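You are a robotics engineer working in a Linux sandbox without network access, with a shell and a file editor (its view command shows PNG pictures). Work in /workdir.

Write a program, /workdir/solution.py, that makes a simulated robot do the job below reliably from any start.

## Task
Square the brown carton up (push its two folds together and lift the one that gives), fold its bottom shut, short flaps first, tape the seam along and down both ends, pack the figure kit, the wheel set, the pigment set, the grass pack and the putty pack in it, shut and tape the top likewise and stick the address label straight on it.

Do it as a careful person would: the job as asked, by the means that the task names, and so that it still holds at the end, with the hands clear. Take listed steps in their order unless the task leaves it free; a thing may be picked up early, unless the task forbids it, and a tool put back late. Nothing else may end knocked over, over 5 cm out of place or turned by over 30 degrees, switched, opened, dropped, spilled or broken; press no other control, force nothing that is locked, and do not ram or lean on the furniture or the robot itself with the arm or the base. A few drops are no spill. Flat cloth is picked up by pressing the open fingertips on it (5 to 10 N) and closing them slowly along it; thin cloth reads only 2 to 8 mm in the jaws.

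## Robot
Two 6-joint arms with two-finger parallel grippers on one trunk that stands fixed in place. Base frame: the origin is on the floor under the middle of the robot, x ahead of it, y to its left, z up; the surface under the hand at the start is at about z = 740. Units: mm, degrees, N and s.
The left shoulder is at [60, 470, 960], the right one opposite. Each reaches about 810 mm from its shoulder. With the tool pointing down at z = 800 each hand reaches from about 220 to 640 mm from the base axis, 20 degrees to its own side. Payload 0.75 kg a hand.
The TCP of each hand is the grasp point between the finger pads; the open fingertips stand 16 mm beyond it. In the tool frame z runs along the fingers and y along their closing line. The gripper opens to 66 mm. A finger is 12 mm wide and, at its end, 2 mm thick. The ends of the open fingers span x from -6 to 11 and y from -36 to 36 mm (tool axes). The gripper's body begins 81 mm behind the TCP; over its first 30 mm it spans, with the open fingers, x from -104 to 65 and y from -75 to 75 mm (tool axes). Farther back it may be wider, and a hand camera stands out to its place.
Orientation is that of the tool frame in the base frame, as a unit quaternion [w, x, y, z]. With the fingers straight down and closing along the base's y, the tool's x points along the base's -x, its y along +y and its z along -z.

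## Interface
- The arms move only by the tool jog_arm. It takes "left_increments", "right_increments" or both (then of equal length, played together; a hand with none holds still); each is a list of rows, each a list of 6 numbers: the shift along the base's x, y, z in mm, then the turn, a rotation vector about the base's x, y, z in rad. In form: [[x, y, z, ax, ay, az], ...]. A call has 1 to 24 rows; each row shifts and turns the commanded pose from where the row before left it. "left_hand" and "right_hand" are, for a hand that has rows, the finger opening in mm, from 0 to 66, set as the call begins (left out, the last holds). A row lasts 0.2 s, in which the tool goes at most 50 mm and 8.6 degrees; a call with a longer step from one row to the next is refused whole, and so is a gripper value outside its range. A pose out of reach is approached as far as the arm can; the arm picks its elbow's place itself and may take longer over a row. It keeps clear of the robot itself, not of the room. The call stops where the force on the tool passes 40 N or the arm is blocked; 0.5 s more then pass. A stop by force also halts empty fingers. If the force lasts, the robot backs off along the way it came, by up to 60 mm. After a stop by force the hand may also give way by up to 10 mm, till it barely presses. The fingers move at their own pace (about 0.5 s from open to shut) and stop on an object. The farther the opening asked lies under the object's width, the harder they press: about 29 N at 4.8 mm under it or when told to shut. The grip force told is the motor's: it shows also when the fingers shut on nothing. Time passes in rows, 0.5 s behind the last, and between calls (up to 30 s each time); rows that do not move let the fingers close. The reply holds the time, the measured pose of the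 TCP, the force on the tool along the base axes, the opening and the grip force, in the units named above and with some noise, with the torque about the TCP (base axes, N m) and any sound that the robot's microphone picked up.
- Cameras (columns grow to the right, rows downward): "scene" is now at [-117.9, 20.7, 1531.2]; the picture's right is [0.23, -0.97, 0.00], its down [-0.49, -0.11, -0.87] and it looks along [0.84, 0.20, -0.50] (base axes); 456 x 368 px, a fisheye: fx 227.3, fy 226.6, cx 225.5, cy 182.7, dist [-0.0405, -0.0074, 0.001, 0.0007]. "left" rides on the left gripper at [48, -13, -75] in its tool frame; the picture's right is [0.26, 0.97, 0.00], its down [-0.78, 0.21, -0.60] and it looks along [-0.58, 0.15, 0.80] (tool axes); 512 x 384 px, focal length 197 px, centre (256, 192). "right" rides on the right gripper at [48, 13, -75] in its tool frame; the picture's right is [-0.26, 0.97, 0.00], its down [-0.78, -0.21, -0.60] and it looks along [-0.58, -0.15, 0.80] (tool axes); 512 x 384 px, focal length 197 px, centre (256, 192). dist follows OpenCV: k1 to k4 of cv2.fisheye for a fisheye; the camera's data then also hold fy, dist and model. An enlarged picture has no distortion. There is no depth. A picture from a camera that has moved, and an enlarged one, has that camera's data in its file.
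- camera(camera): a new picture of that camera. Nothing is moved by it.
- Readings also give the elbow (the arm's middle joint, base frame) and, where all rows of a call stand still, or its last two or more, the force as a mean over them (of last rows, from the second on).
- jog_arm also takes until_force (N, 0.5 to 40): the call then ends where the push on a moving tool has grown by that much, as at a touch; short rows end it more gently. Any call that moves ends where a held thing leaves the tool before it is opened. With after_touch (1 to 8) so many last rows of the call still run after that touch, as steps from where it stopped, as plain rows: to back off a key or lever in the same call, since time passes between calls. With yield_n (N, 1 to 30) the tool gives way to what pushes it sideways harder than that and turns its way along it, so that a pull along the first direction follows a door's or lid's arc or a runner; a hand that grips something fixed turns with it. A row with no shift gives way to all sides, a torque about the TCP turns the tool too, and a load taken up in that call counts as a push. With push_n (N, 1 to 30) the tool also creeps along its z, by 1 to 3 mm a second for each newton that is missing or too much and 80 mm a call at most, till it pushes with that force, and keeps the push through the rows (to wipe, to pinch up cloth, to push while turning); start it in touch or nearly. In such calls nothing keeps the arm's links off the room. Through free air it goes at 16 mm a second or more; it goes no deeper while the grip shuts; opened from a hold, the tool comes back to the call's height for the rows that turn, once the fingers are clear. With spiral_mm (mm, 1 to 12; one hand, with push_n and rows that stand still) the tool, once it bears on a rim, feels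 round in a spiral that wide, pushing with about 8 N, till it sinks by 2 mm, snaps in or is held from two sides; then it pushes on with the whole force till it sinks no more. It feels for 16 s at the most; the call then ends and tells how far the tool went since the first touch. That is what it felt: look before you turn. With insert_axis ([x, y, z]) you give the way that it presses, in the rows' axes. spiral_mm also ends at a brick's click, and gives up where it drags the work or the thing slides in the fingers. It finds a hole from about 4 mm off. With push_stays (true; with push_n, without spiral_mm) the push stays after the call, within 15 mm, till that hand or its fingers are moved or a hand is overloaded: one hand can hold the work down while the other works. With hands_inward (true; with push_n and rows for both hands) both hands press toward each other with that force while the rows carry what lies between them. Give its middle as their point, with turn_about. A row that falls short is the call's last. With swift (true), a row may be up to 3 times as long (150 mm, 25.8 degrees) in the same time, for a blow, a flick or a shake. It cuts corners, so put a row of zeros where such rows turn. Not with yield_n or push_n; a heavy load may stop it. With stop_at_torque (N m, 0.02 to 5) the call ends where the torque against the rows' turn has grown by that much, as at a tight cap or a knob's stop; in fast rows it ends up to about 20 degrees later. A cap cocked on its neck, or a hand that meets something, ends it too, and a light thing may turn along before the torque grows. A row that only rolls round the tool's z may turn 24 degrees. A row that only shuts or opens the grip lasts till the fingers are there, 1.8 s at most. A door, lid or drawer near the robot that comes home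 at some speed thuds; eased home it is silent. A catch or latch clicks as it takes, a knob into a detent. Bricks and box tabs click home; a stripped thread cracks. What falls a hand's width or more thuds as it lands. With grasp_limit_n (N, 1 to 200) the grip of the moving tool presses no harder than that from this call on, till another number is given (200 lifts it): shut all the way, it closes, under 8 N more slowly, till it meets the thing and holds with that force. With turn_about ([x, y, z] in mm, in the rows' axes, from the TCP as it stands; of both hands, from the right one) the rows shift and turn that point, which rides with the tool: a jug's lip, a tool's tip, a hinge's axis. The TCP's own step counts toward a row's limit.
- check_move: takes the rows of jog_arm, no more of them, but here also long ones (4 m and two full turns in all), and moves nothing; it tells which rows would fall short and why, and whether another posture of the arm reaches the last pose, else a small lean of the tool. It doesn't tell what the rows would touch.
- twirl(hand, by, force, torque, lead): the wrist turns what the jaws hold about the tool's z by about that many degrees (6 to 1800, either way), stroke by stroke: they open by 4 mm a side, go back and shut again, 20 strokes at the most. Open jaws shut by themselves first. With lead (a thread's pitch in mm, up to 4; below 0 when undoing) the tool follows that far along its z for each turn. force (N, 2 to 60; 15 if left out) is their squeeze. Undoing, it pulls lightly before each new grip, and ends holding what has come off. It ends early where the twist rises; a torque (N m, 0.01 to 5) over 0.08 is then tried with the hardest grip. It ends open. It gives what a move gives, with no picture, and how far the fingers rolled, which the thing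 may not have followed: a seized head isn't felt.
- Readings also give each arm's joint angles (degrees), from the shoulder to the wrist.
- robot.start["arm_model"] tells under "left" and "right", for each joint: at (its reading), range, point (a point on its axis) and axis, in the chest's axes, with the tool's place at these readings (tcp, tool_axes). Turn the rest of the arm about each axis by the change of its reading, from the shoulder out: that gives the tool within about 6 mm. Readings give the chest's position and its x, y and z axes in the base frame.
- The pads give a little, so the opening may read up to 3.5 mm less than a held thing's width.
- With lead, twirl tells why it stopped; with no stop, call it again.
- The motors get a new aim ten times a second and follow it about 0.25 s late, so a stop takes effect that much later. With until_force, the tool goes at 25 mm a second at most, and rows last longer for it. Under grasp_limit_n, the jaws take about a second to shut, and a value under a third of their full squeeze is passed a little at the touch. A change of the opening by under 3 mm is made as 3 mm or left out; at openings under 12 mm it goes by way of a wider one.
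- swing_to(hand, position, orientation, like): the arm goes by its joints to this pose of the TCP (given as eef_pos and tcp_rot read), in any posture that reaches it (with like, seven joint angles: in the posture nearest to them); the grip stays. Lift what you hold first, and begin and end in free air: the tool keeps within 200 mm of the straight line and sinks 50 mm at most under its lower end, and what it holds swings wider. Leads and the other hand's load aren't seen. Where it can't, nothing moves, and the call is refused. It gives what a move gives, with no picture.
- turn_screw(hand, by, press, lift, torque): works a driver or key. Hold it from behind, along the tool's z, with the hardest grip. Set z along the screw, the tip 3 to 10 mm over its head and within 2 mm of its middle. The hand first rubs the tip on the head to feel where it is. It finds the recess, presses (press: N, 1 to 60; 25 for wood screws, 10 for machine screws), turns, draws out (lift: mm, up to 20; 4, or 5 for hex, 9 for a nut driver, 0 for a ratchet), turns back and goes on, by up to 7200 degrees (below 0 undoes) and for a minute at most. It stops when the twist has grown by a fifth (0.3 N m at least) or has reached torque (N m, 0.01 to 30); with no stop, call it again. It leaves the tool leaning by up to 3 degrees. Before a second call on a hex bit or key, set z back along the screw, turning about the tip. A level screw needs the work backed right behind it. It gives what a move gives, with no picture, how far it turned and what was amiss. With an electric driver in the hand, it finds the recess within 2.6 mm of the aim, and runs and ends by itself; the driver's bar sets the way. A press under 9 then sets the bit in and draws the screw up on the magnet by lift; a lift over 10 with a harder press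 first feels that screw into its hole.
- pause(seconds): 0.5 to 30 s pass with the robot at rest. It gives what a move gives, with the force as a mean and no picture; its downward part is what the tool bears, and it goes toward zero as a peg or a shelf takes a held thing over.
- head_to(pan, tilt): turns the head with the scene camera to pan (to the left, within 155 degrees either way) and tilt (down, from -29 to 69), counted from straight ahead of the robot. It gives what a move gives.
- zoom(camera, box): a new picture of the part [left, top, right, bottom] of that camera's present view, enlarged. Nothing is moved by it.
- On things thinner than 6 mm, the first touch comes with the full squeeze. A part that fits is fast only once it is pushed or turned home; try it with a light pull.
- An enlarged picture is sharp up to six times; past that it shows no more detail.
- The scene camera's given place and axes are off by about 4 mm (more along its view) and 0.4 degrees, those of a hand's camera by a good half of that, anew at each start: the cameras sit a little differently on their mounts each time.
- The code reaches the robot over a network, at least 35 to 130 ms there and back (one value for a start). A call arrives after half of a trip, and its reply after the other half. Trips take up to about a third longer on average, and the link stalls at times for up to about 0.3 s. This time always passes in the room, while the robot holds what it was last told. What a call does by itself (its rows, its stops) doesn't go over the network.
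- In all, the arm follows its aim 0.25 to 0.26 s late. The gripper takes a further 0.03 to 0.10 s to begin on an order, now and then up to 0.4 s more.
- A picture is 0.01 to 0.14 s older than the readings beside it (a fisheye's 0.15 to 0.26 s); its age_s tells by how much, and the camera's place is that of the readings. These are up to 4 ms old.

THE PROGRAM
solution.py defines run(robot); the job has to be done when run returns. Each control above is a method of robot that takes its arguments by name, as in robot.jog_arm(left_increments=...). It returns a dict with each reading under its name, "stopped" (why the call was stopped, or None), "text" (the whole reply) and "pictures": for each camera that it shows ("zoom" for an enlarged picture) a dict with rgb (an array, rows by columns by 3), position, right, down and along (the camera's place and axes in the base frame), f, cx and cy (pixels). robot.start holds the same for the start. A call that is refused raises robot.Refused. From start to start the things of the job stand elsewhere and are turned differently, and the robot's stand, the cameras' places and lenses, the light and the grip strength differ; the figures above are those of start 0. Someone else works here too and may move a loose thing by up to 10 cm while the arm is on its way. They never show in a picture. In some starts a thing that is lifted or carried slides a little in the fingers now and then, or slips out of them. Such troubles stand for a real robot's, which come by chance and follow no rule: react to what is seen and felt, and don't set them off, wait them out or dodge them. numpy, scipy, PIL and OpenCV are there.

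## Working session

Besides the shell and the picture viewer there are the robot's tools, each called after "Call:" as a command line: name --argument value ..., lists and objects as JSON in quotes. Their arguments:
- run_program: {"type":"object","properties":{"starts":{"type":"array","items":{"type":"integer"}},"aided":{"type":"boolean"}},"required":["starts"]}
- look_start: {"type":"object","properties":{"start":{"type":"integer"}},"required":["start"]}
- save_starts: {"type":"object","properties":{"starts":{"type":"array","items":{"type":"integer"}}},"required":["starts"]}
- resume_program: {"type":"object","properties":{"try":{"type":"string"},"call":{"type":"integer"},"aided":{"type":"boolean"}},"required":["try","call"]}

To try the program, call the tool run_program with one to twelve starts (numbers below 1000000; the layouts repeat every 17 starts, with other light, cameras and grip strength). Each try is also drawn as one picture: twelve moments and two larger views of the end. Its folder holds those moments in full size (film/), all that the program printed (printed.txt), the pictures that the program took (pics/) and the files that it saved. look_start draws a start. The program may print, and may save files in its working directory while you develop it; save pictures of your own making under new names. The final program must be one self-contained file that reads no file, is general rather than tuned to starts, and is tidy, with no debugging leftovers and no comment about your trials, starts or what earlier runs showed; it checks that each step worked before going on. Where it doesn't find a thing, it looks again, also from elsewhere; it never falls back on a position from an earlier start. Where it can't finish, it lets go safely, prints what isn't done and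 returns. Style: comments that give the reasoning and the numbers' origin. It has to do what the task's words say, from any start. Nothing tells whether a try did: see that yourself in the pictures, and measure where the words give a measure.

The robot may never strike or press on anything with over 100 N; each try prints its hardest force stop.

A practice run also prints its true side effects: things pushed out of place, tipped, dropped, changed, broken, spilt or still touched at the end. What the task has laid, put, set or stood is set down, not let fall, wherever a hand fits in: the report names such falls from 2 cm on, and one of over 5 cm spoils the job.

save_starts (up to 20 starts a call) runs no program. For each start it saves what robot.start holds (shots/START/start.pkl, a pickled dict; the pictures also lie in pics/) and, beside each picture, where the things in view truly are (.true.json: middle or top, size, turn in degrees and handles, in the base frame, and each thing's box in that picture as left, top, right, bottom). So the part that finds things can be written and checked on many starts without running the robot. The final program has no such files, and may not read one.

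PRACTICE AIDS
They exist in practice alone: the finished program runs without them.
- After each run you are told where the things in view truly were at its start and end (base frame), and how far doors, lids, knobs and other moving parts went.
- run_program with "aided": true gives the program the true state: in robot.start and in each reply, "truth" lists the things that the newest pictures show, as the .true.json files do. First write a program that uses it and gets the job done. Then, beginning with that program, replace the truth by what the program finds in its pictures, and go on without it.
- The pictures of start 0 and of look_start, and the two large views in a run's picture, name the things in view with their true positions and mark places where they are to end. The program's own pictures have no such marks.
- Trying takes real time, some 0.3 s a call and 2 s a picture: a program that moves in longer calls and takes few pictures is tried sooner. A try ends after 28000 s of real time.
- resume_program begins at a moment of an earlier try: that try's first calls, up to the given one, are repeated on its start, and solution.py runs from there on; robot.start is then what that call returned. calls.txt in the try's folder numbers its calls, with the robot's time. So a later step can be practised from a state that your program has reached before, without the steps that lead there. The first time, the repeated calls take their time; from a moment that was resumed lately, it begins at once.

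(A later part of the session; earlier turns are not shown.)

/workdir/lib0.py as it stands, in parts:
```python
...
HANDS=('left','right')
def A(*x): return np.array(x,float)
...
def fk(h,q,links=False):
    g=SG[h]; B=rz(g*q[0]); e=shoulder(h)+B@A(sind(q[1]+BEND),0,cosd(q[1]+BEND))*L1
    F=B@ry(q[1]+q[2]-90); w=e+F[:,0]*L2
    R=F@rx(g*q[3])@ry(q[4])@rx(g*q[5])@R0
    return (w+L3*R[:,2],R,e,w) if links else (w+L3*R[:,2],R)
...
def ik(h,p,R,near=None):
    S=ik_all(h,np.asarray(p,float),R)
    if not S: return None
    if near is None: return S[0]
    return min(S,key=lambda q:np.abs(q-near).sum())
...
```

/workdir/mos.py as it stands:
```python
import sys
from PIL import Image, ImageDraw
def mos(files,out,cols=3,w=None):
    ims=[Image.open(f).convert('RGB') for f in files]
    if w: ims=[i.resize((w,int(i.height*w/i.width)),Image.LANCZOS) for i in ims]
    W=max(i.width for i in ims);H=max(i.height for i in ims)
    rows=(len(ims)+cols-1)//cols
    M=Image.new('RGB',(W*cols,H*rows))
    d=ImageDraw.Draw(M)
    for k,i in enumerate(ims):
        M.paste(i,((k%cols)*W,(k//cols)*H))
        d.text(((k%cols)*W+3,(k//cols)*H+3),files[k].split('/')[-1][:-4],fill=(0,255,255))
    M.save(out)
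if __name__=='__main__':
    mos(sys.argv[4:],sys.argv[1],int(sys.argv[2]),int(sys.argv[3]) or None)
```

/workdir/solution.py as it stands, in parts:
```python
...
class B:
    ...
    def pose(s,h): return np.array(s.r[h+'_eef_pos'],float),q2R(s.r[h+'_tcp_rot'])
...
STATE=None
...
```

Call:
run_program --starts '[1,3]'

```text
start 1: the program ran to its end; ended at 112 s after 80 calls; force stops 0; side effects: none; picture: runs/009_start1/film.png
truly, at the start (base frame, mm): brown carton middle [296.0, -192.0, 742.0], turned -74.0 degrees; figure kit middle [328.0, 159.0, 753.0], turned 107.0 degrees; brown carton inside top [257.0, -203.0, 819.0], turned -74.0 degrees; wheel set middle [406.0, 25.0, 755.0], turned -173.0 degrees; pigment set middle [435.0, 175.0, 757.0], turned 162.0 degrees; grass pack middle [490.0, 75.0, 752.0], turned -94.0 degrees; putty pack middle [569.0, 68.0, 754.0], turned 56.0 degrees; address label middle [582.0, -83.0, 815.0], turned -117.0 degrees; brown carton left top flap middle [363.0, -137.0, 748.0], turned to 0.0 degrees (shut 90.0, open 0.0); brown carton front top flap middle [376.0, -169.0, 742.0], turned to -0.0 degrees (shut 90.0, open 0.0); brown carton left wall middle [286.0, -159.0, 748.0], turned to 2.0 degrees (shut 90.0, open 0.0); brown carton back top flap middle [418.0, -313.0, 751.0], turned to 0.0 degrees (shut 90.0, open 0.0); brown carton back wall middle [337.0, -336.0, 751.0], turned to 178.0 degrees (shut 90.0, open 0.0); brown carton left bottom flap middle [209.0, -181.0, 748.0], turned to 0.0 degrees (shut 90.0, open 0.0); brown carton front bottom flap middle [215.0, -216.0, 742.0], turned to -0.0 degrees (shut 90.0, open 0.0); brown carton back bottom flap middle [256.0, -360.0,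 751.0], turned to 0.0 degrees (shut 90.0, open 0.0)
truly, at the end (base frame, mm): brown carton middle [296.0, -192.0, 742.0], turned -74.0 degrees; figure kit middle [328.0, 159.0, 753.0], turned 107.0 degrees; brown carton inside top [257.0, -203.0, 819.0], turned -74.0 degrees; wheel set middle [406.0, 25.0, 755.0], turned -173.0 degrees; pigment set middle [435.0, 175.0, 757.0], turned 162.0 degrees; grass pack middle [490.0, 75.0, 752.0], turned -94.0 degrees; putty pack middle [569.0, 68.0, 754.0], turned 56.0 degrees; address label middle [582.0, -83.0, 815.0], turned -117.0 degrees; brown carton left top flap middle [363.0, -137.0, 748.0], turned to 0.0 degrees (shut 90.0, open 0.0); brown carton left wall middle [286.0, -159.0, 748.0], turned to 2.0 degrees (shut 90.0, open 0.0); brown carton front top flap middle [376.0, -169.0, 742.0], turned to -0.0 degrees (shut 90.0, open 0.0); brown carton left bottom flap middle [209.0, -181.0, 748.0], turned to 0.0 degrees (shut 90.0, open 0.0); brown carton back top flap middle [418.0, -313.0, 751.0], turned to 0.0 degrees (shut 90.0, open 0.0); brown carton front bottom flap middle [215.0, -216.0, 742.0], turned to -0.0 degrees (shut 90.0, open 0.0); brown carton back wall middle [337.0, -336.0, 751.0], turned to 178.0 degrees (shut 90.0, open 0.0); brown carton back bottom flap middle [256.0, -360.0, 751.0], turned to 0.0 degrees (shut 90.0, open 0.0)
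truly, parts that move: brown carton left top flap turns from 90 (shut) to 0 (open) degrees: 0 at the start, 0 to 0 on the way, 0 at the end; brown carton front top flap turns from 90 (shut) to 0 (open) degrees: -0 at the start, -0 to -0 on the way, -0 at the end; brown carton left wall turns from 90 (shut) to 0 (open) degrees: 2 at the start, 2 to 2 on the way, 2 at the end; brown carton back top flap turns from 90 (shut) to 0 (open) degrees: 0 at the start, 0 to 0 on the way, 0 at the end; brown carton back wall turns from 90 (shut) to 0 (open) degrees: 178 at the start, 178 to 178 on the way, 178 at the end; brown carton left bottom flap turns from 90 (shut) to 0 (open) degrees: 0 at the start, 0 to 0 on the way, 0 at the end; brown carton front bottom flap turns from 90 (shut) to 0 (open) degrees: -0 at the start, -0 to -0 on the way, -0 at the end; brown carton back bottom flap turns from 90 (shut) to 0 (open) degrees: 0 at the start, 0 to 0 on the way, 0 at the end

start 3: the program ran to its end; ended at 111 s after 80 calls; force stops 0; side effects: none; picture: runs/009_start3/film.png
truly, at the start (base frame, mm): brown carton middle [318.0, -208.0, 742.0], turned -73.0 degrees; figure kit middle [243.0, -14.0, 753.0], turned -87.0 degrees; brown carton inside top [280.0, -219.0, 818.0], turned -73.0 degrees; wheel set middle [332.0, 34.0, 755.0], turned -87.0 degrees; pigment set middle [432.0, 53.0, 757.0], turned -138.0 degrees; grass pack middle [325.0, 122.0, 752.0], turned -43.0 degrees; putty pack middle [542.0, 16.0, 754.0], turned -139.0 degrees; address label middle [568.0, -120.0, 815.0], turned -108.0 degrees; brown carton back top flap middle [441.0, -327.0, 751.0], turned to 0.0 degrees (shut 90.0, open 0.0); brown carton back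 wall middle [361.0, -351.0, 751.0], turned to 178.0 degrees (shut 90.0, open 0.0); brown carton left top flap middle [384.0, -151.0, 748.0], turned to 0.0 degrees (shut 90.0, open 0.0); brown carton left wall middle [308.0, -174.0, 748.0], turned to 2.0 degrees (shut 90.0, open 0.0); brown carton back bottom flap middle [280.0, -375.0, 751.0], turned to 0.0 degrees (shut 90.0, open 0.0); carton leaflet middle [656.0, -482.0, 873.0], turned -90.0 degrees; brown carton front top flap middle [398.0, -184.0, 742.0], turned to 0.0 degrees (shut 90.0, open 0.0); red tape gun middle [347.0, -544.0, 769.0], turned -10.0 degrees
truly, at the end (base frame, mm): brown carton middle [318.0, -208.0, 742.0], turned -73.0 degrees; figure kit middle [243.0, -14.0, 753.0], turned -87.0 degrees; brown carton inside top [280.0, -219.0, 818.0], turned -73.0 degrees; wheel set middle [332.0, 34.0, 755.0], turned -87.0 degrees; pigment set middle [432.0, 53.0, 757.0], turned -138.0 degrees; grass pack middle [325.0, 122.0, 752.0], turned -43.0 degrees; putty pack middle [542.0, 16.0, 754.0], turned -139.0 degrees; address label middle [568.0, -120.0, 815.0], turned -108.0 degrees; brown carton left top flap middle [384.0, -151.0, 748.0], turned to 0.0 degrees (shut 90.0, open 0.0); brown carton left wall middle [308.0, -174.0, 748.0], turned to 2.0 degrees (shut 90.0, open 0.0); brown carton front top flap middle [398.0, -184.0, 742.0], turned to 0.0 degrees (shut 90.0, open 0.0); brown carton left bottom flap middle [231.0, -197.0, 748.0], turned to 0.0 degrees (shut 90.0, open 0.0); brown carton front bottom flap middle [237.0, -232.0, 742.0], turned to 0.0 degrees (shut 90.0, open 0.0); brown carton back wall middle [361.0, -351.0, 751.0], turned to 178.0 degrees (shut 90.0, open 0.0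); brown carton back top flap middle [441.0, -327.0, 751.0], turned to 0.0 degrees (shut 90.0, open 0.0); brown carton back bottom flap middle [280.0, -375.0, 751.0], turned to 0.0 degrees (shut 90.0, open 0.0)
truly, parts that move: brown carton back top flap turns from 90 (shut) to 0 (open) degrees: 0 at the start, 0 to 0 on the way, 0 at the end; brown carton back wall turns from 90 (shut) to 0 (open) degrees: 178 at the start, 178 to 178 on the way, 178 at the end; brown carton left top flap turns from 90 (shut) to 0 (open) degrees: 0 at the start, 0 to 0 on the way, 0 at the end; brown carton left wall turns from 90 (shut) to 0 (open) degrees: 2 at the start, 2 to 2 on the way, 2 at the end; brown carton back bottom flap turns from 90 (shut) to 0 (open) degrees: 0 at the start, 0 to 0 on the way, 0 at the end; brown carton front top flap turns from 90 (shut) to 0 (open) degrees: 0 at the start, 0 to 0 on the way, 0 at the end; brown carton left bottom flap turns from 90 (shut) to 0 (open) degrees: 0 at the start, 0 to 0 on the way, 0 at the end; brown carton front bottom flap turns from 90 (shut) to 0 (open) degrees: 0 at the start, 0 to 0 on the way, 0 at the end
```

```bash
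cd /workdir; cat > t.py <<'E'
exec(open('lib0.py').read())
import matplotlib
E
python3 t.py 2>&1 | tail -1; cat > t.py <<'E'
exec(open('lib0.py').read())
np.set_printoptions(precision=2)
for run in('009_start1','009_start3'):
  D=pickle.load(open(f'runs/{run}/fric.pkl','rb'))
  for h in HANDS:
    E=[d for d in D if d[0]==h]
    qm=np.array([d[3] for d in E]); qc=np.array([ik(h,*d[1],d[3]) for d in E]); qp=np.array([ik(h,*d[2],d[3]) for d in E])
    e=qp-qc; dq=np.diff(qc,axis=0); dm=np.diff(qp,axis=0); e=e[1:]
    print(run,h,'pose-vs-joint',(qp-qm).mean(0),(qp-qm).std(0))
    for j in range(6):
        big=np.abs(dm[:,j])>0.5
        P=e[big&(dm[:,j]>0),j]; M=e[big&(dm[:,j]<0),j]
        print('  j',j,'pos %.2f+-%.2f neg %.2f+-%.2f'%(P.mean(),P.std(),M.mean(),M.std()),len(P),len(M))
    if run=='009_start1' and h=='right':
        for i in range(24): print(dq[i],e[i])
E
python3 t.py
```

```text
ModuleNotFoundError: No module named 'matplotlib'
009_start1 left pose-vs-joint [ 0.   -0.07  0.04 -0.04  0.01  0.09] [0.06 0.05 0.06 0.11 0.08 0.13]
  j 0 pos -0.40+-0.42 neg 0.14+-0.43 29 31
  j 1 pos -0.73+-0.43 neg 0.36+-0.55 17 38
  j 2 pos -0.64+-0.29 neg 0.31+-0.21 36 23
  j 3 pos -0.12+-1.17 neg 0.64+-0.91 33 36
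  j 4 pos 0.32+-0.71 neg 0.84+-0.72 23 41
  j 5 pos -0.14+-1.07 neg 0.44+-1.44 35 36
009_start1 right pose-vs-joint [ 0.   -0.08  0.04 -0.02  0.02  0.06] [0.05 0.05 0.06 0.08 0.08 0.1 ]
  j 0 pos 0.14+-0.60 neg 0.22+-0.48 28 28
  j 1 pos -0.61+-0.20 neg 0.34+-0.42 28 22
  j 2 pos -0.45+-0.23 neg 0.61+-0.30 20 37
  j 3 pos -0.05+-0.85 neg -0.59+-0.94 32 35
  j 4 pos 0.30+-0.63 neg 0.60+-0.65 35 30
  j 5 pos 0.86+-1.06 neg 0.01+-1.14 32 34
[-2.02  0.28 -1.7   1.26  5.58 -0.07] [-0.61  0.44  0.09  0.66  1.61 -1.32]
[-1.96  0.49 -1.7   1.05  5.41  0.18] [-0.59  0.02  0.18  0.76  1.52 -1.46]
[ 1.36 -0.53  0.45  2.57 -0.83 -2.03] [-1.15  0.44 -0.1   0.83  1.94 -1.16]
[ 1.4  -0.44  0.4   2.66 -0.86 -2.14] [-1.01  0.56 -0.51  0.31  2.09 -0.76]
[ 0.36  2.44 -2.44  0.56  0.58 -0.29] [-0.83 -0.26  0.28  0.48  1.55 -0.82]
[ 0.32  2.39 -2.51  0.48  0.68 -0.2 ] [-0.74 -0.22  0.34  0.81  1.51 -1.2 ]
[-0.94 -0.22 -2.19 -1.07  2.99  3.06] [-0.44  0.02  0.38  0.59  1.37 -0.9 ]
[  0.2   -4.11   9.13 -14.46  -5.1  121.74] [ 0.54 -0.13 -0.45 -1.7   0.25  2.24]
[ 1.7  -0.86  0.43 -4.34 -2.96  5.63] [ 0.47 -0.02 -0.46 -1.57  0.75  1.93]
[ 1.8  -0.7   0.37 -5.42 -2.77  6.69] [ 0.45  0.08 -0.47 -1.68  0.59  2.1 ]
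[ 0.08 -0.55 -0.62 -1.84  2.45  4.8 ] [ 0.73  0.19  0.26 -1.91  0.05  2.31]
[ 0.02 -0.48 -0.64 -1.39  2.48  4.33] [ 0.7   0.17  0.39 -1.73  0.19  1.9 ]
[ 0.78  0.54  0.61 -1.98 -2.03  0.99] [ 0.72 -0.48 -0.16 -1.76  0.34  2.43]
[ 0.77  0.58  0.6  -2.18 -2.02  1.2 ] [ 0.81 -1.01 -0.14 -2.09  0.37  2.61]
[-5.26 -0.84 -1.05  4.03  1.5  -7.95] [ 0.71 -0.02  0.55 -1.46  0.2   1.92]
[ 20.99  39.45 -48.49  -8.06  28.16  30.57] [ 0.4  -0.46  1.04 -0.93 -0.48  0.68]
[-1.36  1.09  3.68  4.91 -4.91 -5.51] [ 0.56 -0.49 -0.1  -1.51  0.08  1.54]
[-1.35  1.65  3.04  5.53 -4.28 -6.49] [ 0.62 -0.63 -0.12 -1.64  0.28  1.65]
[ 3.53 -2.43  4.9  -1.72 -5.22  7.2 ] [ 0.33  0.99 -0.38 -1.18  0.56  1.2 ]
[ 3.85 -1.98  4.17 -2.73 -4.8   8.45] [ 0.38  1.03 -0.37 -1.26  0.72  1.16]
[ 0.01 -2.3   1.94  0.1   0.14 -0.06] [ 0.36  1.06 -0.4  -1.44  0.67  1.34]
[ 0.01 -2.3   1.84  0.08  0.23 -0.03] [ 0.33  0.87 -0.25 -1.55  0.32  1.4 ]
[-0.13 -0.84 -0.16 -2.62 -1.1   1.8 ] [ 0.55  1.1   0.03 -1.43  0.94  1.53]
[ 17.33 -39.87  36.16 -50.85  16.57  39.07] [ 1.29  0.52 -0.91 -0.27  1.57  0.9 ]
009_start3 left pose-vs-joint [-0.01 -0.08  0.05 -0.01  0.01  0.04] [0.05 0.05 0.05 0.08 0.07 0.1 ]
  j 0 pos -0.62+-0.47 neg -0.01+-0.41 27 30
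  j 1 pos -1.00+-0.46 neg 0.25+-0.58 17 39
  j 2 pos -0.44+-0.45 neg 0.48+-0.29 36 21
  j 3 pos -0.02+-1.19 neg 0.64+-0.90 33 35
  j 4 pos 0.39+-0.75 neg 0.92+-0.80 23 40
  j 5 pos -0.38+-1.07 neg 0.16+-1.38 34 36
009_start3 right pose-vs-joint [ 0.01 -0.08  0.05 -0.03  0.01  0.07] [0.05 0.05 0.06 0.09 0.08 0.1 ]
  j 0 pos 0.18+-0.55 neg 0.43+-0.51 29 27
  j 1 pos -0.48+-0.24 neg 0.55+-0.50 27 20
  j 2 pos -0.76+-0.34 neg 0.32+-0.35 21 36
  j 3 pos -0.43+-1.02 neg -1.03+-1.08 29 35
  j 4 pos 0.27+-0.59 neg 0.98+-0.66 37 32
  j 5 pos 1.18+-1.35 neg 0.33+-1.24 37 37
```

```bash
cd /workdir; cat > t.py <<'E'
exec(open('lib0.py').read())
from scipy.optimize import least_squares
np.set_printoptions(precision=2)
def jac(h,q):
    p,R=fk(h,q); J=np.zeros((6,6))
    for j in range(6):
        d=np.zeros(6); d[j]=0.01; p2,R2=fk(h,q+d)
        J[:3,j]=(p2-p)/np.radians(0.01); J[3:,j]=Rot.from_matrix(R2@R.T).as_rotvec()/np.radians(0.01)
    return J
def grav(h,q):
    # heights of elbow, wrist, tcp per joint
    G=np.zeros((3,6)); p,R,e,w=fk(h,q,True)
    for j in range(6):
        d=np.zeros(6); d[j]=0.01; p2,R2,e2,w2=fk(h,q+d,True)
        G[:,j]=A(e2[2]-e[2],w2[2]-w[2],(p2-w2)[2]-(p-w)[2])/np.radians(0.01)/300
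    return G
for run in('009_start1','009_start3'):
  D=pickle.load(open(f'runs/{run}/fric.pkl','rb'))
  for h in HANDS:
    E=[d for d in D if d[0]==h]
    qm=np.array([d[3] for d in E]); qp=np.array([ik(h,*d[2],d[3]) for d in E])
    G=np.array([grav(h,q) for q in qp])
    dm=np.diff(qp,axis=0); big=np.abs(dm)>0.4; big[7::8]=False
    def res(x,full=False):
        dR=Rot.from_rotvec(np.radians(x[3:6])).as_matrix()
        qc=np.array([ik(h,d[1][0]+x[:3],d[1][1]@dR,d[3]) for d in E])
        e=(qp-qc)[1:]; g=(G[1:,1]+0.67*G[1:,2])
        m=-np.sign(dm)*x[6:12]-g*x[12:18]
        if full: return e-m
        return np.r_[((e-m)*big).ravel(),x[12:]*0.01]
    o=least_squares(res,np.zeros(18),loss='soft_l1',f_scale=0.2); x=o.x
    r=res(x,True)
    print(run,h,'off',x[:6],'fric',x[6:12],'grav',x[12:],'rms',np.sqrt((r**2*big).sum(0)/big.sum(0)))
    if run=='009_start1' and h=='right':
        for i in range(8,24): print(dm[i],r[i])
E
python3 t.py
```

```text
009_start1 left off [ 0.83 -1.5   9.24  1.11 -0.7  -0.06] fric [0.2  0.5  0.45 0.29 0.23 0.26] grav [ 0.    0.58  0.49  1.09 -0.05  0.  ] rms [0.17 0.27 0.17 0.19 0.19 0.27]
009_start1 right off [ 0.18  0.8   6.96 -0.64 -0.83 -0.07] fric [0.16 0.51 0.5  0.22 0.23 0.14] grav [-0.    0.52  0.46  1.04  0.53  0.  ] rms [0.13 0.25 0.22 0.21 0.21 0.33]
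[ 1.63 -0.76  0.42 -4.2  -2.47  5.32] [-0.03 -0.07 -0.13  0.03  0.4  -0.11]
[ 1.79 -0.6   0.36 -5.54 -2.92  6.85] [-0.09 -0.03 -0.13  0.2   0.14 -0.19]
[ 0.36 -0.43  0.12 -2.07  1.9   5.01] [ 0.15  0.07  0.65 -0.07 -0.01  0.05]
[-0.01 -0.51 -0.51 -1.21  2.62  3.92] [-0.25  0.03 -0.17  0.07  0.06 -0.31]
[ 0.8  -0.12  0.06 -2.02 -1.88  1.52] [ 0.11 -0.62  0.25  0.11 -0.29  0.15]
[ 0.86  0.05  0.61 -2.5  -1.99  1.38] [ 0.2  -0.13  0.24 -0.13 -0.3   0.26]
[-5.36  0.15 -0.36  4.66  1.34 -8.64] [-0.17  0.86 -0.08  0.71  0.15 -0.47]
[ 20.68  39.02 -47.99  -7.52  27.47  29.33] [ 0.1  -0.23  0.52  0.02 -0.66 -0.18]
[-1.19  1.05  2.54  4.34 -4.34 -4.65] [-0.05 -0.14  0.22 -0.04 -0.42  0.25]
[-1.3   1.52  3.02  5.4  -4.09 -6.38] [ 0.02 -0.15  0.06 -0.12 -0.05  0.23]
[ 3.24 -0.81  4.64 -1.26 -4.94  6.75] [ 0.01  0.44 -0.1   0.16  0.06 -0.24]
[ 3.9  -1.93  4.19 -2.81 -4.64  8.42] [ 0.01  0.45  0.02  0.35 -0.   -0.58]
[-0.02 -2.27  1.91 -0.08  0.09  0.12] [-0.35  0.49  0.02  0.19  0.39 -0.42]
[-0.01 -2.48  1.99 -0.04 -0.12  0.03] [-0.39  0.31  0.2   0.08 -0.45 -0.38]
[ 0.09 -0.62  0.12 -2.49 -0.49  1.93] [ 0.15  0.49  0.5   0.24  0.12 -0.27]
[ 18.06 -40.44  35.22 -49.68  17.21  38.44] [ 0.48 -0.04 -0.14  0.09  0.25  0.54]
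009_start3 left off [-0.16 -0.11  9.27  1.16 -0.7  -0.04] fric [0.28 0.57 0.4  0.24 0.23 0.21] grav [-0.    0.67  0.36  1.14 -0.03  0.  ] rms [0.22 0.22 0.21 0.24 0.22 0.36]
009_start3 right off [ 0.7   0.44  7.8  -0.23 -1.01  0.02] fric [0.22 0.52 0.45 0.18 0.31 0.16] grav [-0.    0.58  0.44  1.02 -0.19  0.  ] rms [0.22 0.24 0.23 0.31 0.21 0.4 ]
```

```bash
cd /workdir; mkdir -p src; cat > src/10_geom.py <<'E'
import cv2
import numpy as np
from scipy import ndimage
from scipy.optimize import least_squares
from scipy.spatial.transform import Rotation

X, Y, Z = np.eye(3)
HANDS = ("left", "right")


class Trouble(Exception):
    """A step can't be finished; the message tells which."""


# ---------------------------------------------------------------- geometry

def vec(*v):
    return np.array(v, float)


def unit(v):
    return np.asarray(v, float) / np.linalg.norm(v)


def sind(a):
    return np.sin(np.radians(a))


def cosd(a):
    return np.cos(np.radians(a))


def wrap(a, period=360.0):
    return (a + period / 2) % period - period / 2


def heading(v):
    return np.degrees(np.arctan2(v[1], v[0]))


def rx(a):
    c, s = cosd(a), sind(a)
    return np.array([[1, 0, 0], [0, c, -s], [0, s, c]])


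def ry(a):
    c, s = cosd(a), sind(a)
    return np.array([[c, 0, s], [0, 1, 0], [-s, 0, c]])


def rz(a):
    c, s = cosd(a), sind(a)
    return np.array([[c, -s, 0], [s, c, 0], [0, 0, 1]])


def turn(rotvec):
    """The rotation matrix of a rotation vector in degrees."""
    return cv2.Rodrigues(np.radians(np.asarray(rotvec, float)))[0]


def turn_of(R):
    return np.degrees(Rotation.from_matrix(R).as_rotvec())


def axes(z, x=None, y=None):
    """The frame with this z whose x (or y) lies nearest to the one given."""
    z = unit(z)
    x = np.cross(y, z) if x is None else np.asarray(x, float)
    x = unit(x - z * (x @ z))
    return np.column_stack([x, np.cross(z, x), z])


class Pose:
    """A rigid frame: origin p and axes R. `a @ b` chains frames or maps points."""

    def __init__(self, p=(0, 0, 0), R=np.eye(3)):
        self.p, self.R = np.array(p, float), np.array(R, float)

    def __matmul__(self, other):
        if isinstance(other, Pose):
            return Pose(self.p + self.R @ other.p, self.R @ other.R)
        return np.asarray(other, float) @ self.R.T + self.p

    def __add__(self, shift):
        return Pose(self.p + shift, self.R)

    def inv(self):
        return Pose(-self.R.T @ self.p, self.R.T)

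    def toward(self, other, t):
        return Pose(self.p + t * (other.p - self.p), turn(t * turn_of(other.R @ self.R.T)) @ self.R)

    def nudged(self, step):
        """Shifted by step[:3] (mm) and turned by step[3:] (degrees), both in the outer axes."""
        return Pose(self.p + step[:3], turn(step[3:]) @ self.R)

    def step_to(self, other):
        return np.r_[other.p - self.p, turn_of(other.R @ self.R.T)]


def tip(point, R):
    """The tool's pose that puts the fingertips, 16 mm beyond the TCP, at this point."""
    return Pose(np.asarray(point, float) - 16 * R[:, 2], R)
E
cat > src/20_arm.py <<'E'
# ---------------------------------------------------------------- the arms

# Link lengths, the upper arm's bend and the joint ranges follow from robot.start["arm_model"].
UPPER_ARM, FOREARM, WRIST, BEND = 305.9, 300.0, 200.0, 11.3
Q_MIN, Q_MAX = vec(-175, -104, 2, -175, -105, -175), vec(175, 70, 178, 175, 126, 175)
MIRROR = {"left": -1, "right": 1}
TOOL_AT_ZERO = np.column_stack([-Z, Y, X])
# By so many degrees a soft joint trails its command (friction) and sags per 300 mm of lever.
FRICTION = vec(0.20, 0.52, 0.45, 0.23, 0.25, 0.18)
SAG = vec(0, 0.58, 0.45, 1.05, 0.3, 0)


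def shoulder(hand):
    return vec(60, -470 * MIRROR[hand], 960)


def links(hand, q):
    """Elbow, wrist, the tool's pose and the six joints' axes at the joint angles q."""
    m = MIRROR[hand]
    base = rz(m * q[0])
    elbow = shoulder(hand) + UPPER_ARM * base @ vec(sind(q[1] + BEND), 0, cosd(q[1] + BEND))
    fore = base @ ry(q[1] + q[2] - 90) @ rx(m * q[3])
    wrist = elbow + FOREARM * fore[:, 0]
    R = fore @ ry(q[4]) @ rx(m * q[5]) @ TOOL_AT_ZERO
    spin = np.array([m * Z, base[:, 1], base[:, 1], m * fore[:, 0], fore[:, 1], m * R[:, 2]])
    return elbow, wrist, Pose(wrist + WRIST * R[:, 2], R), spin


def forward(hand, q):
    return links(hand, q)[2]


def gravity_levers(hand, q, beyond_wrist=134.0):
    """How far the hand's weight, so far beyond the wrist, turns each joint, per 300 mm."""
    elbow, wrist, tool, spin = links(hand, q)
    weight = wrist + beyond_wrist * tool.R[:, 2]
    pivots = np.array([shoulder(hand)] * 2 + [elbow] + [wrist] * 3)
    return -np.cross(spin, weight - pivots)[:, 2] / 300


def inverse(hand, pose, near=None):
    """Joint angles for a tool pose: of the wrist's two postures the one nearer to `near`."""
    m = MIRROR[hand]
    d = pose.p - WRIST * pose.R[:, 2] - shoulder(hand)
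    reach = np.linalg.norm(d)
    if not 100 < reach < UPPER_ARM + FOREARM - 2:
        return None
    rise = np.degrees(np.arcsin(d[2] / reach))
    lift, drop = (np.degrees(np.arccos((a * a + reach * reach - b * b) / (2 * a * reach)))
                  for a, b in ((UPPER_ARM, FOREARM), (FOREARM, UPPER_ARM)))
    lean, pitch = 90 - rise - lift - BEND, drop - rise
    M = (rz(heading(d)) @ ry(pitch)).T @ pose.R @ TOOL_AT_ZERO.T
    bend = np.degrees(np.arccos(np.clip(M[0, 0], -1, 1)))
    roll, spin = heading([-M[2, 0], M[1, 0]]), heading([M[0, 2], M[0, 1]])
    both = [vec(m * heading(d), lean, pitch + 90 - lean, m * wrap(roll + k), s * bend, m * wrap(spin + k))
            for k, s in ((0, 1), (180, -1))]
    return both[0] if near is None else min(both, key=lambda q: np.abs(q - near).sum())


def slack(q):
    """Degrees to the nearest joint limit; below zero the pose is out of reach."""
    return -90.0 if q is None else min((q - Q_MIN).min(), (Q_MAX - q).min())


class Arm:
    """Turns wanted tool poses into commands that lead the soft joints by their lag."""

    def __init__(self, hand, reading):
        self.hand = hand
        self.drag = np.zeros(6)     # the way each joint last moved, -1 to 1
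        self.trim = np.zeros(6)     # what is left of the lag, learnt in free air
        self.read(reading)
        self.goal, self.q_goal = self.pose, self.q
        self.sent = self.command(self.pose)
        self.opening = reading[hand + "_opening"]

    def read(self, reading):
        w, x, y, z = reading[self.hand + "_tcp_rot"]
        self.q = np.array(reading[self.hand + "_joint angles"], float)[[0, 1, 3, 4, 5, 6]]
        self.pose = Pose(reading[self.hand + "_eef_pos"], Rotation.from_quat([x, y, z, w]).as_matrix())
        self.force = np.array(reading[self.hand + "_wrist_force"], float)
        self.width = reading[self.hand + "_opening"]

    def command(self, goal):
        q = inverse(self.hand, goal, self.q_goal)
        if slack(q) < 1.5:
            raise Trouble(f"the {self.hand} hand can't reach {np.round(goal.p)} {q}")
        self.drag = np.clip(self.drag + (q - self.q_goal) / 0.15, -1, 1)
        self.goal, self.q_goal = goal, q
        led = q + FRICTION * self.drag - SAG * gravity_levers(self.hand, q)
        return forward(self.hand, led).nudged(self.trim)

    def held_back(self):
        """The step by which the tool is off its goal: in free air about nothing."""
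        return self.goal.step_to(self.pose)

    def arc_to(self, goal, steps=10):
        """Way points that turn the joints evenly, which keeps the wrist off its limits."""
        q = inverse(self.hand, goal)
        if slack(q) < 1.5:
            raise Trouble(f"the {self.hand} hand can't reach {np.round(goal.p)} {q}")
        return [forward(self.hand, self.q_goal + t * (q - self.q_goal)) for t in np.linspace(0, 1, steps + 1)[1:]]


class Body:
    """The robot's two arms, moved singly or together along way points."""

    def __init__(self, robot):
        self.robot = robot
        self.arm = {hand: Arm(hand, robot.start) for hand in HANDS}

    def call(self, tool, **args):
        reply = getattr(self.robot, tool)(**args)
        if "left_eef_pos" in reply:
            for arm in self.arm.values():
                arm.read(reply)
        return reply

    def move(self, left=None, right=None, speed=30, spin=6, free=False, grip=None, **options):
        """Follows the way points at `speed` mm and `spin` degrees a row; tells whether it got there.

        With `free` nothing is touched at the end, so what lag is left there corrects later moves.
        """
        ways = {h: w if isinstance(w, list) else [w] for h, w in zip(HANDS, (left, right)) if w is not None}
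        poses = {h: [] for h in ways}
        for i in range(max(map(len, ways.values()))):
            legs = {h: (poses[h][-1] if i else self.arm[h].goal, w[min(i, len(w) - 1)]) for h, w in ways.items()}
            steps = [a.step_to(b) for a, b in legs.values()]
            n = int(np.ceil(max(max(np.linalg.norm(s[:3]) / speed, np.linalg.norm(s[3:]) / spin, 0.5) for s in steps) - 1e-6))
            for h, (a, b) in legs.items():
                poses[h] += [a.toward(b, k / n) for k in range(1, n + 1)]
        for first in range(0, len(poses[h]), 24):
            args = {h + "_hand": o for h, o in (grip or {}).items()}
            for h in ways:
                arm, rows = self.arm[h], []
                for goal in poses[h][first:first + 24]:
                    step = arm.sent.step_to(arm.command(goal))
                    step[:3] *= min(1, 49.5 / (np.linalg.norm(step[:3]) + 1e-9))
                    step[3:] *= min(1, 8.5 / (np.linalg.norm(step[3:]) + 1e-9))
                    arm.sent = arm.sent.nudged(step)
                    rows.append([*step[:3], *np.radians(step[3:])])
                args[h + "_increments"] = rows
            reply = self.call("jog_arm", **args, **options)
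            if reply["stopped"] or "out of reach" in reply["text"]:
                # The robot has put its command where the tool is.
                for h in ways:
                    arm = self.arm[h]
                    arm.goal, arm.q_goal, arm.sent = arm.pose, arm.q, arm.pose
                return False
        if free:
            for h in ways:
                self.arm[h].trim -= 0.5 * self.arm[h].held_back()
        return True

    def swing(self, left=None, right=None, **options):
        """A long move through free air."""
        ways = [goal and self.arm[h].arc_to(goal) for h, goal in zip(HANDS, (left, right))]
        return self.move(*ways, speed=40, spin=7, free=True, **options)

    def grip(self, hand, opening, rows=3, **options):
        self.call("jog_arm", **{hand + "_increments": [[0] * 6] * rows, hand + "_hand": opening}, **options)
        return self.arm[hand].width
E
cat > dev.py <<'E'
# ======== development harness ========
import pickle, json
np.set_printoptions(precision=1,suppress=True,linewidth=200)
A=vec
def _project(pic,P):
    d=np.asarray(P,float)-pic['position']
    x,y,z=d@pic['right'],d@pic['down'],d@pic['along']
    if pic.get('model')=='fisheye':
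        r=np.hypot(x,y); t=np.arctan2(r,z); k=pic['dist']
        td=t*(1+k[0]*t**2+k[1]*t**4+k[2]*t**6+k[3]*t**8)
        return np.stack([pic['cx']+pic['f']*td*x/r,pic['cy']+pic['fy']*td*y/r],-1)
    return np.stack([pic['cx']+pic['f']*x/z,pic['cy']+pic['f']*y/z],-1)
class DEV: n=0; T={}; scene=None; log=[]; verbose=True; last=None; robot=None
def P(*a):
    with open('log.txt','a') as f: print(DEV.n,*a,file=f)
_call=Body.call
def call(s,tool,**kw):
    r=_call(s,tool,**kw); DEV.n+=1; DEV.last=r
    for t in r.get('truth') or []: DEV.T[t['name']]=dict(t,n=DEV.n)
    if 'scene' in (r.get('pictures') or {}): DEV.scene={k:v for k,v in r['pictures']['scene'].items() if k!='rgb'}
    if tool not in('camera','zoom'):
        extra=[l for l in r['text'].split('\n') if not l.startswith(('left_','right_','time','chest','head')) and not (l.startswith(('left joints allow','right joints allow')))]
        if extra: P('   >>',' | '.join(extra)[:220])
    elif r.get('truth') is not None:
        pic=r['pictures'].get('zoom') or r['pictures'].get(kw['camera'])
        pickle.dump(dict(pic=dict(pic,rgb=None),truth=r['truth'],arms={h:(a.pose.p,a.pose.R,a.q,a.width) for h,a in s.arm.items()},kw=kw),open(f'p{DEV.n:04d}.pkl','wb'))
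        cv2.imwrite(f'p{DEV.n:04d}.png',pic['rgb'][...,::-1])
    return r
Body.call=call
def show(s,h):
    a=s.arm[h]; e=a.held_back()
    P(h[0],a.pose.p.round().astype(int),'e',e[:3],e[3:].round().astype(int),'F',a.force.round().astype(int),'o',a.width,'q',a.q.round().astype(int))
_move=Body.move
def move(s,left=None,right=None,**kw):
    ok=_move(s,left,right,**kw)
    if DEV.verbose:
        for h,w in zip(HANDS,(left,right)):
            if w is not None: show(s,h)
    return ok
Body.move=move
_grip=Body.grip
def grip(s,hand,opening,**kw):
    w=_grip(s,hand,opening,**kw); P(hand[0],'grip',opening,'->',w); return w
Body.grip=grip
def dhead(b,pan,tilt):
    b.call('head_to',pan=pan,tilt=tilt); b.call('camera',camera='scene')
def tell(r,tag=''):
    o=[]
    for t in r.get('truth') or []:
        n=t['name']; I=lambda v:[int(x) for x in v]
        if n=='brown carton': o.append(f"C{I(t['centre'])} yaw{t['yaw']:.0f} tilt{t['tilt']}")
        elif n=='brown carton inside': o.append(f"In{I(t['top'])}")
        elif 'now' in t: o.append(''.join(w[0] if w!='bottom' else 'B' for w in n.split()[2:] if w!='flap')+f"={t['now']:.0f}")
        elif 'gun' in n: o.append(f"gun{I(t['centre'])} {t['yaw']:.0f} {t['tilt']}")
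        elif n not in('figure kit','wheel set','pigment set','grass pack','putty pack','address label','label feeder','carton leaflet'): o.append(str(t))
    P('T',tag,' '.join(sorted(o)))
def look(b,Pt,size=150,tag=''):
    u,v=_project(DEV.scene,Pt); u=int(np.clip(u-size/2,0,456-size)); v=int(np.clip(v-size/2,0,368-size))
    r=b.call('zoom',camera='scene',box=[u,v,u+size,v+size]); tell(r,tag); return r
def hlook(b,h,box=None,tag=''):
    r=b.call('camera',camera=h) if box is None else b.call('zoom',camera=h,box=box); tell(r,tag); return r
def _plain(o):
    if isinstance(o,dict): return {k:_plain(v) for k,v in o.items() if k!='robot'}
    if isinstance(o,(list,tuple)): return type(o)(_plain(v) for v in o)
    if hasattr(o,'__dict__') and type(o).__name__ in globals(): return {'__cls':type(o).__name__,**_plain(o.__dict__)}
    return o
def _unplain(o):
    if isinstance(o,dict):
        d={k:_unplain(v) for k,v in o.items() if k!='__cls'}
        if '__cls' in o:
            x=object.__new__(globals()[o['__cls']]); x.__dict__.update(d); return x
        return d
    if isinstance(o,(list,tuple)): return type(o)(_unplain(v) for v in o)
    return o
def ck(b,name):
    pickle.dump(dict(b=_plain(b),n=DEV.n,T=DEV.T,scene=DEV.scene),open(f'ck_{name}.pkl','wb')); P('CK',name)
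def begin(robot,cls=None):
    if STATE is None:
        for t in robot.start.get('truth') or []: DEV.T[t['name']]=t
        return (cls or Body)(robot)
    b=_unplain(STATE['b']); b.robot=robot; DEV.n=STATE['n']; DEV.T=STATE['T']; DEV.scene=STATE['scene']
    if cls: b.__class__=cls
    return b
E
cat > mk.py <<'E'
#!/usr/bin/env python3
"""mk.py exp.py [run ckname]: build solution.py from src + dev harness + experiment, with an embedded checkpoint"""
import sys,base64,glob,pickle,zlib
src='\n\n'.join(open(f).read() for f in sorted(glob.glob('src/*.py')))+'\n'+open('dev.py').read()
st='STATE=None\n'
if len(sys.argv)>2:
    f=glob.glob(f'runs/{sys.argv[2]}*/ck_{sys.argv[3]}.pkl')[0]
    b=open(f,'rb').read(); print(f,'call',pickle.loads(b)['n'])
    st=f'import base64,zlib\nSTATE=pickle.loads(zlib.decompress(base64.b64decode({base64.b64encode(zlib.compress(b))!r})))\n'
open('solution.py','w').write(src+st+open(sys.argv[1]).read())
compile(open('solution.py').read(),'solution.py','exec')
E
cat > L <<'E'
#!/bin/bash
# L [cols w]: log of newest run + mosaic of its pictures in v/a.png
d=$(ls -dt /workdir/runs/*/ | head -1); echo $d; cat $d/log.txt | cut -c1-${W:-240}
f=$(ls $d/p*.png 2>/dev/null | tail -${N:-12}); [ -n "$f" ] && python3 /workdir/mos.py /workdir/v/a.png ${1:-4} ${2:-380} $f
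E
chmod +x L
cat > e1.py <<'E'
def run(robot):
    b=begin(robot); L,R=b.arm['left'],b.arm['right']
    dhead(b,-10,58)
    c=A(365,-65,740)
    RL=axes(A(0,-sind(15),-cosd(15)),Y); RR=axes(A(0,sind(35),-cosd(35)),-Y)
    b.swing(left=tip(c+A(0,124,150),RL),right=tip(c+A(0,-276,150),RR),grip={'left':30,'right':30})
    b.move(left=tip(c+A(0,124,40),RL),right=tip(c+A(0,-276,40),RR),speed=20,free=True)
    b.move(left=tip(c+A(0,124,15),RL),right=tip(c+A(0,-276,15),RR),speed=10,free=True)
    b.move(left=tip(c+A(0,124,-8),RL),right=tip(c+A(0,-276,-8),RR),speed=5)
    zl=L.held_back()[2]-8; zr=R.held_back()[2]-8; P('table',zl,zr)
    b.move(left=tip(c+A(0,124,zl+1),RL),right=tip(c+A(0,-276,zr+1),RR),speed=5)
    b.move(left=tip(c+A(0,110-6,zl+1),RL),right=tip(c+A(0,-260+6,zr+1),RR),speed=4)
    b.move(left=tip(c+A(0,110-14,zl+1),RL),right=tip(c+A(0,-260+12,zr+1),RR),speed=4)
    look(b,c+A(0,-250,10),50)
    ck(b,'a')
    p0=R.goal
    def arc(t,pre): return p0+A(0,150*(1-cosd(t))-pre,150*sind(t))
    b.move(right=[arc(t,0) for t in(5,10)],speed=5)
    look(b,c+A(0,-75,60),150)
    b.move(right=[arc(t,(t-10)/4) for t in(15,20,25,30,35)],left=L.goal+6*Y,speed=8)
    look(b,c+A(0,-75,60),150)
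    ck(b,'b')
E
python3 mk.py e1.py
```

```text
(no output)
```

Call:
run_program --starts '[0]' --aided true

```text
start 0: the program ran to its end; ended at 23 s after 14 calls; force stops 3, the hardest at 47 N; side effects: show carton right is still touched; show carton back is still touched; show carton left is still touched; picture: runs/010_start0/film.png
truly, at the start (base frame, mm): brown carton middle [365.0, -65.0, 742.0], turned -90.0 degrees; figure kit middle [318.0, 117.0, 753.0], turned 177.0 degrees; brown carton inside top [325.0, -65.0, 818.0], turned -90.0 degrees; wheel set middle [320.0, 228.0, 755.0], turned 90.0 degrees; pigment set middle [486.0, 243.0, 757.0], turned -48.0 degrees; grass pack middle [476.0, 85.0, 752.0], turned -24.0 degrees; putty pack middle [620.0, 138.0, 754.0], turned 61.0 degrees; address label middle [580.0, -10.0, 815.0], turned -90.0 degrees; brown carton back bottom flap middle [281.0, -215.0, 751.0], turned to 0.0 degrees (shut 90.0, open 0.0); brown carton back wall middle [365.0, -215.0, 751.0], turned to 178.0 degrees (shut 90.0, open 0.0); brown carton front bottom flap middle [281.0, -65.0, 742.0], turned to 0.0 degrees (shut 90.0, open 0.0); brown carton left bottom flap middle [285.0, -30.0, 748.0], turned to 0.0 degrees (shut 90.0, open 0.0); brown carton left wall middle [365.0, -30.0, 748.0], turned to 2.0 degrees (shut 90.0, open 0.0); brown carton back top flap middle [449.0, -215.0, 751.0], turned to 0.0 degrees (shut 90.0, open 0.0); brown carton front top flap middle [449.0, -65.0, 742.0], turned to 0.0 degrees (shut 90.0, open 0.0); brown carton left top flap middle [445.0, -30.0, 748.0], turned to 0.0 degrees (shut 90.0, open 0.0)
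truly, at the end (base frame, mm): brown carton middle [368.0, -56.0, 763.0], turned -91.0 degrees; figure kit middle [232.0, 108.0, 753.0], turned 176.0 degrees; brown carton inside top [329.0, -40.0, 838.0], turned -91.0 degrees; wheel set middle [320.0, 228.0, 755.0], turned 90.0 degrees; pigment set middle [486.0, 243.0, 757.0], turned -48.0 degrees; grass pack middle [476.0, 85.0, 752.0], turned -24.0 degrees; putty pack middle [620.0, 138.0, 754.0], turned 61.0 degrees; address label middle [580.0, -10.0, 815.0], turned -90.0 degrees; brown carton left wall middle [369.0, -20.0, 762.0], turned to 2.0 degrees (shut 90.0, open 0.0); brown carton right wall middle [366.0, -237.0, 801.0], turned to 2.0 degrees (shut 90.0, open 0.0); brown carton left top flap middle [449.0, -21.0, 762.0], turned to 0.0 degrees (shut 90.0, open 0.0); brown carton left bottom flap middle [289.0, -19.0, 762.0], turned to 0.0 degrees (shut 90.0, open 0.0); brown carton right top flap middle [446.0, -238.0, 801.0], turned to -0.0 degrees (shut 90.0, open 0.0); brown carton right bottom flap middle [287.0, -236.0, 801.0], turned to -0.0 degrees (shut 90.0, open 0.0); brown carton back wall middle [367.0, -201.0, 801.0], turned to 178.0 degrees (shut 90.0, open 0.0); brown carton front top flap middle [452.0, -57.0, 763.0], turned to 0.0 degrees (shut 90.0, open 0.0)
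truly, parts that move: brown carton back bottom flap turns from 90 (shut) to 0 (open) degrees: 0 at the start, 0 to 0 on the way, 0 at the end; brown carton back wall turns from 90 (shut) to 0 (open) degrees: 178 at the start, 178 to 178 on the way, 178 at the end; brown carton front bottom flap turns from 90 (shut) to 0 (open) degrees: 0 at the start, 0 to 0 on the way, 0 at the end; brown carton left bottom flap turns from 90 (shut) to 0 (open) degrees: 0 at the start, 0 to 0 on the way, 0 at the end; brown carton left wall turns from 90 (shut) to 0 (open) degrees: 2 at the start, 2 to 2 on the way, 2 at the end; brown carton back top flap turns from 90 (shut) to 0 (open) degrees: 0 at the start, 0 to 0 on the way, 0 at the end; brown carton front top flap turns from 90 (shut) to 0 (open) degrees: 0 at the start, 0 to 0 on the way, 0 at the end; brown carton left top flap turns from 90 (shut) to 0 (open) degrees: 0 at the start, 0 to 0 on the way, 0 at the end
```

```bash
cd /workdir; ./L 3 456
```

```text
/workdir/runs/010_start0/
3 l [367  62 906] e [ 2.  -1.1  0.9] [0 0 0] F [ 2 -2  4] o 30.1 q [ 49  27  83  11  59 -46]
3 r [ 365 -350  897] e [ 0.   0.5 -6. ] [-1  0 -1] F [11  0 -3] o 30.1 q [   2    3  127   42   56 -114]
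4 l [366  63 795] e [ 1.5  0.1 -0.1] [0 0 0] F [ 2 -3  4] o 30.1 q [ 49  37  90  14  43 -50]
4 r [ 365 -351  791] e [-0.3 -0.4 -1.8] [0 0 0] F [1 0 4] o 30.1 q [   1   21  131   57   43 -137]
5 l [366  64 770] e [ 0.7  0.7 -0.3] [0 0 0] F [ 0 -1  4] o 30.1 q [ 49  40  90  15  40 -52]
5 r [ 366 -347  772] e [1.5 3.  3.6] [ 0 -1  1] F [-10  -1  17] o 29.4 q [   2   25  130   61   41 -143]
6    >> stops so far: 1, the hardest at 47 N | stopped in row 4 (right hand): the force on the tool passed its limit at 47 N (the readings are from after the stop); the commanded pose is now the measured one
6 l [366  64 758] e [0. 0. 0.] [0 0 0] F [ 4 -5 -4] o 30.1 q [ 49  41  90  16  39 -52]
6 r [ 374 -347  771] e [0. 0. 0.] [0 0 0] F [2 0 0] o 30.1 q [   1   26  130   62   41 -146]
6 table -8.0 -8.0
7    >> stops so far: 2, the hardest at 47 N | stopped in row 6 (right hand): the force on the tool passed its limit at 43 N (the readings are from after the stop); the commanded pose is now the measured one
7 l [366  61 759] e [0. 0. 0.] [0 0 0] F [-1  2  0] o 30.1 q [ 49  41  90  16  38 -52]
7 r [ 375 -347  770] e [0. 0. 0.] [0 0 0] F [-3 -1  2] o 30.1 q [   1   26  130   63   41 -148]
8    >> stops so far: 3, the hardest at 47 N | stopped in row 9 (right hand): the force on the tool passed its limit at 40 N (the readings are from after the stop); the commanded pose is now the measured one
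8 l [368  42 761] e [0. 0. 0.] [0 0 0] F [ 6 -7  1] o 30.1 q [ 51  43  86  15  39 -50]
8 r [ 378 -337  769] e [0. 0. 0.] [0 0 0] F [-1  1  0] o 30.1 q [   3   26  130   66   40 -147]
9    >> stops so far: 3, the hardest at 47 N
9 l [368  34 764] e [ 3.4 -1.5 15. ] [-1 -1  0] F [-9 14 10] o 29.8 q [ 51  44  84  14  40 -48]
9 r [ 379 -330  764] e [13.6 -8.3 17.7] [ 1 -1 -3] F [-6 -7 31] o 29.8 q [   4   27  129   67   39 -142]
10 T  C[364, -63, 742] yaw-91 tilt0 In[324, -62, 818] bt=0 bw=178 fB=0 ft=0 gun[404, -436, 769] -13 0 lB=0 lt=0 lw=2
10 CK a
11    >> stops so far: 3, the hardest at 47 N
11 r [ 368 -329  775] e [ 3.2 -9.5  2.5] [ 0  1 -2] F [  8  -4 -11] o 30.1 q [   5   24  130   62   40 -137]
12 T  C[364, -63, 745] yaw-91 tilt2 In[325, -60, 821] bt=0 bw=178 fB=0 ft=0 gun[404, -436, 769] -13 0 lB=0 lt=0 lw=2
13    >> stops so far: 3, the hardest at 47 N
13 l [372  40 765] e [ 7.5 -1.2 16.2] [-1 -1  1] F [ 5 -2  6] o 30.4 q [ 50  43  85  15  40 -49]
13 r [ 373 -317  835] e [  7.8 -16.    3. ] [ 0  0 -2] F [ -1 -10  -6] o 30.1 q [   7   14  129   53   45 -122]
14 T  C[368, -56, 763] yaw-91 tilt11 In[329, -40, 838] bw=178 fB=0 ft=0 gun[404, -436, 769] -13 0 lB=0 lt=0 lw=2 rB=-0
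14 CK b
```

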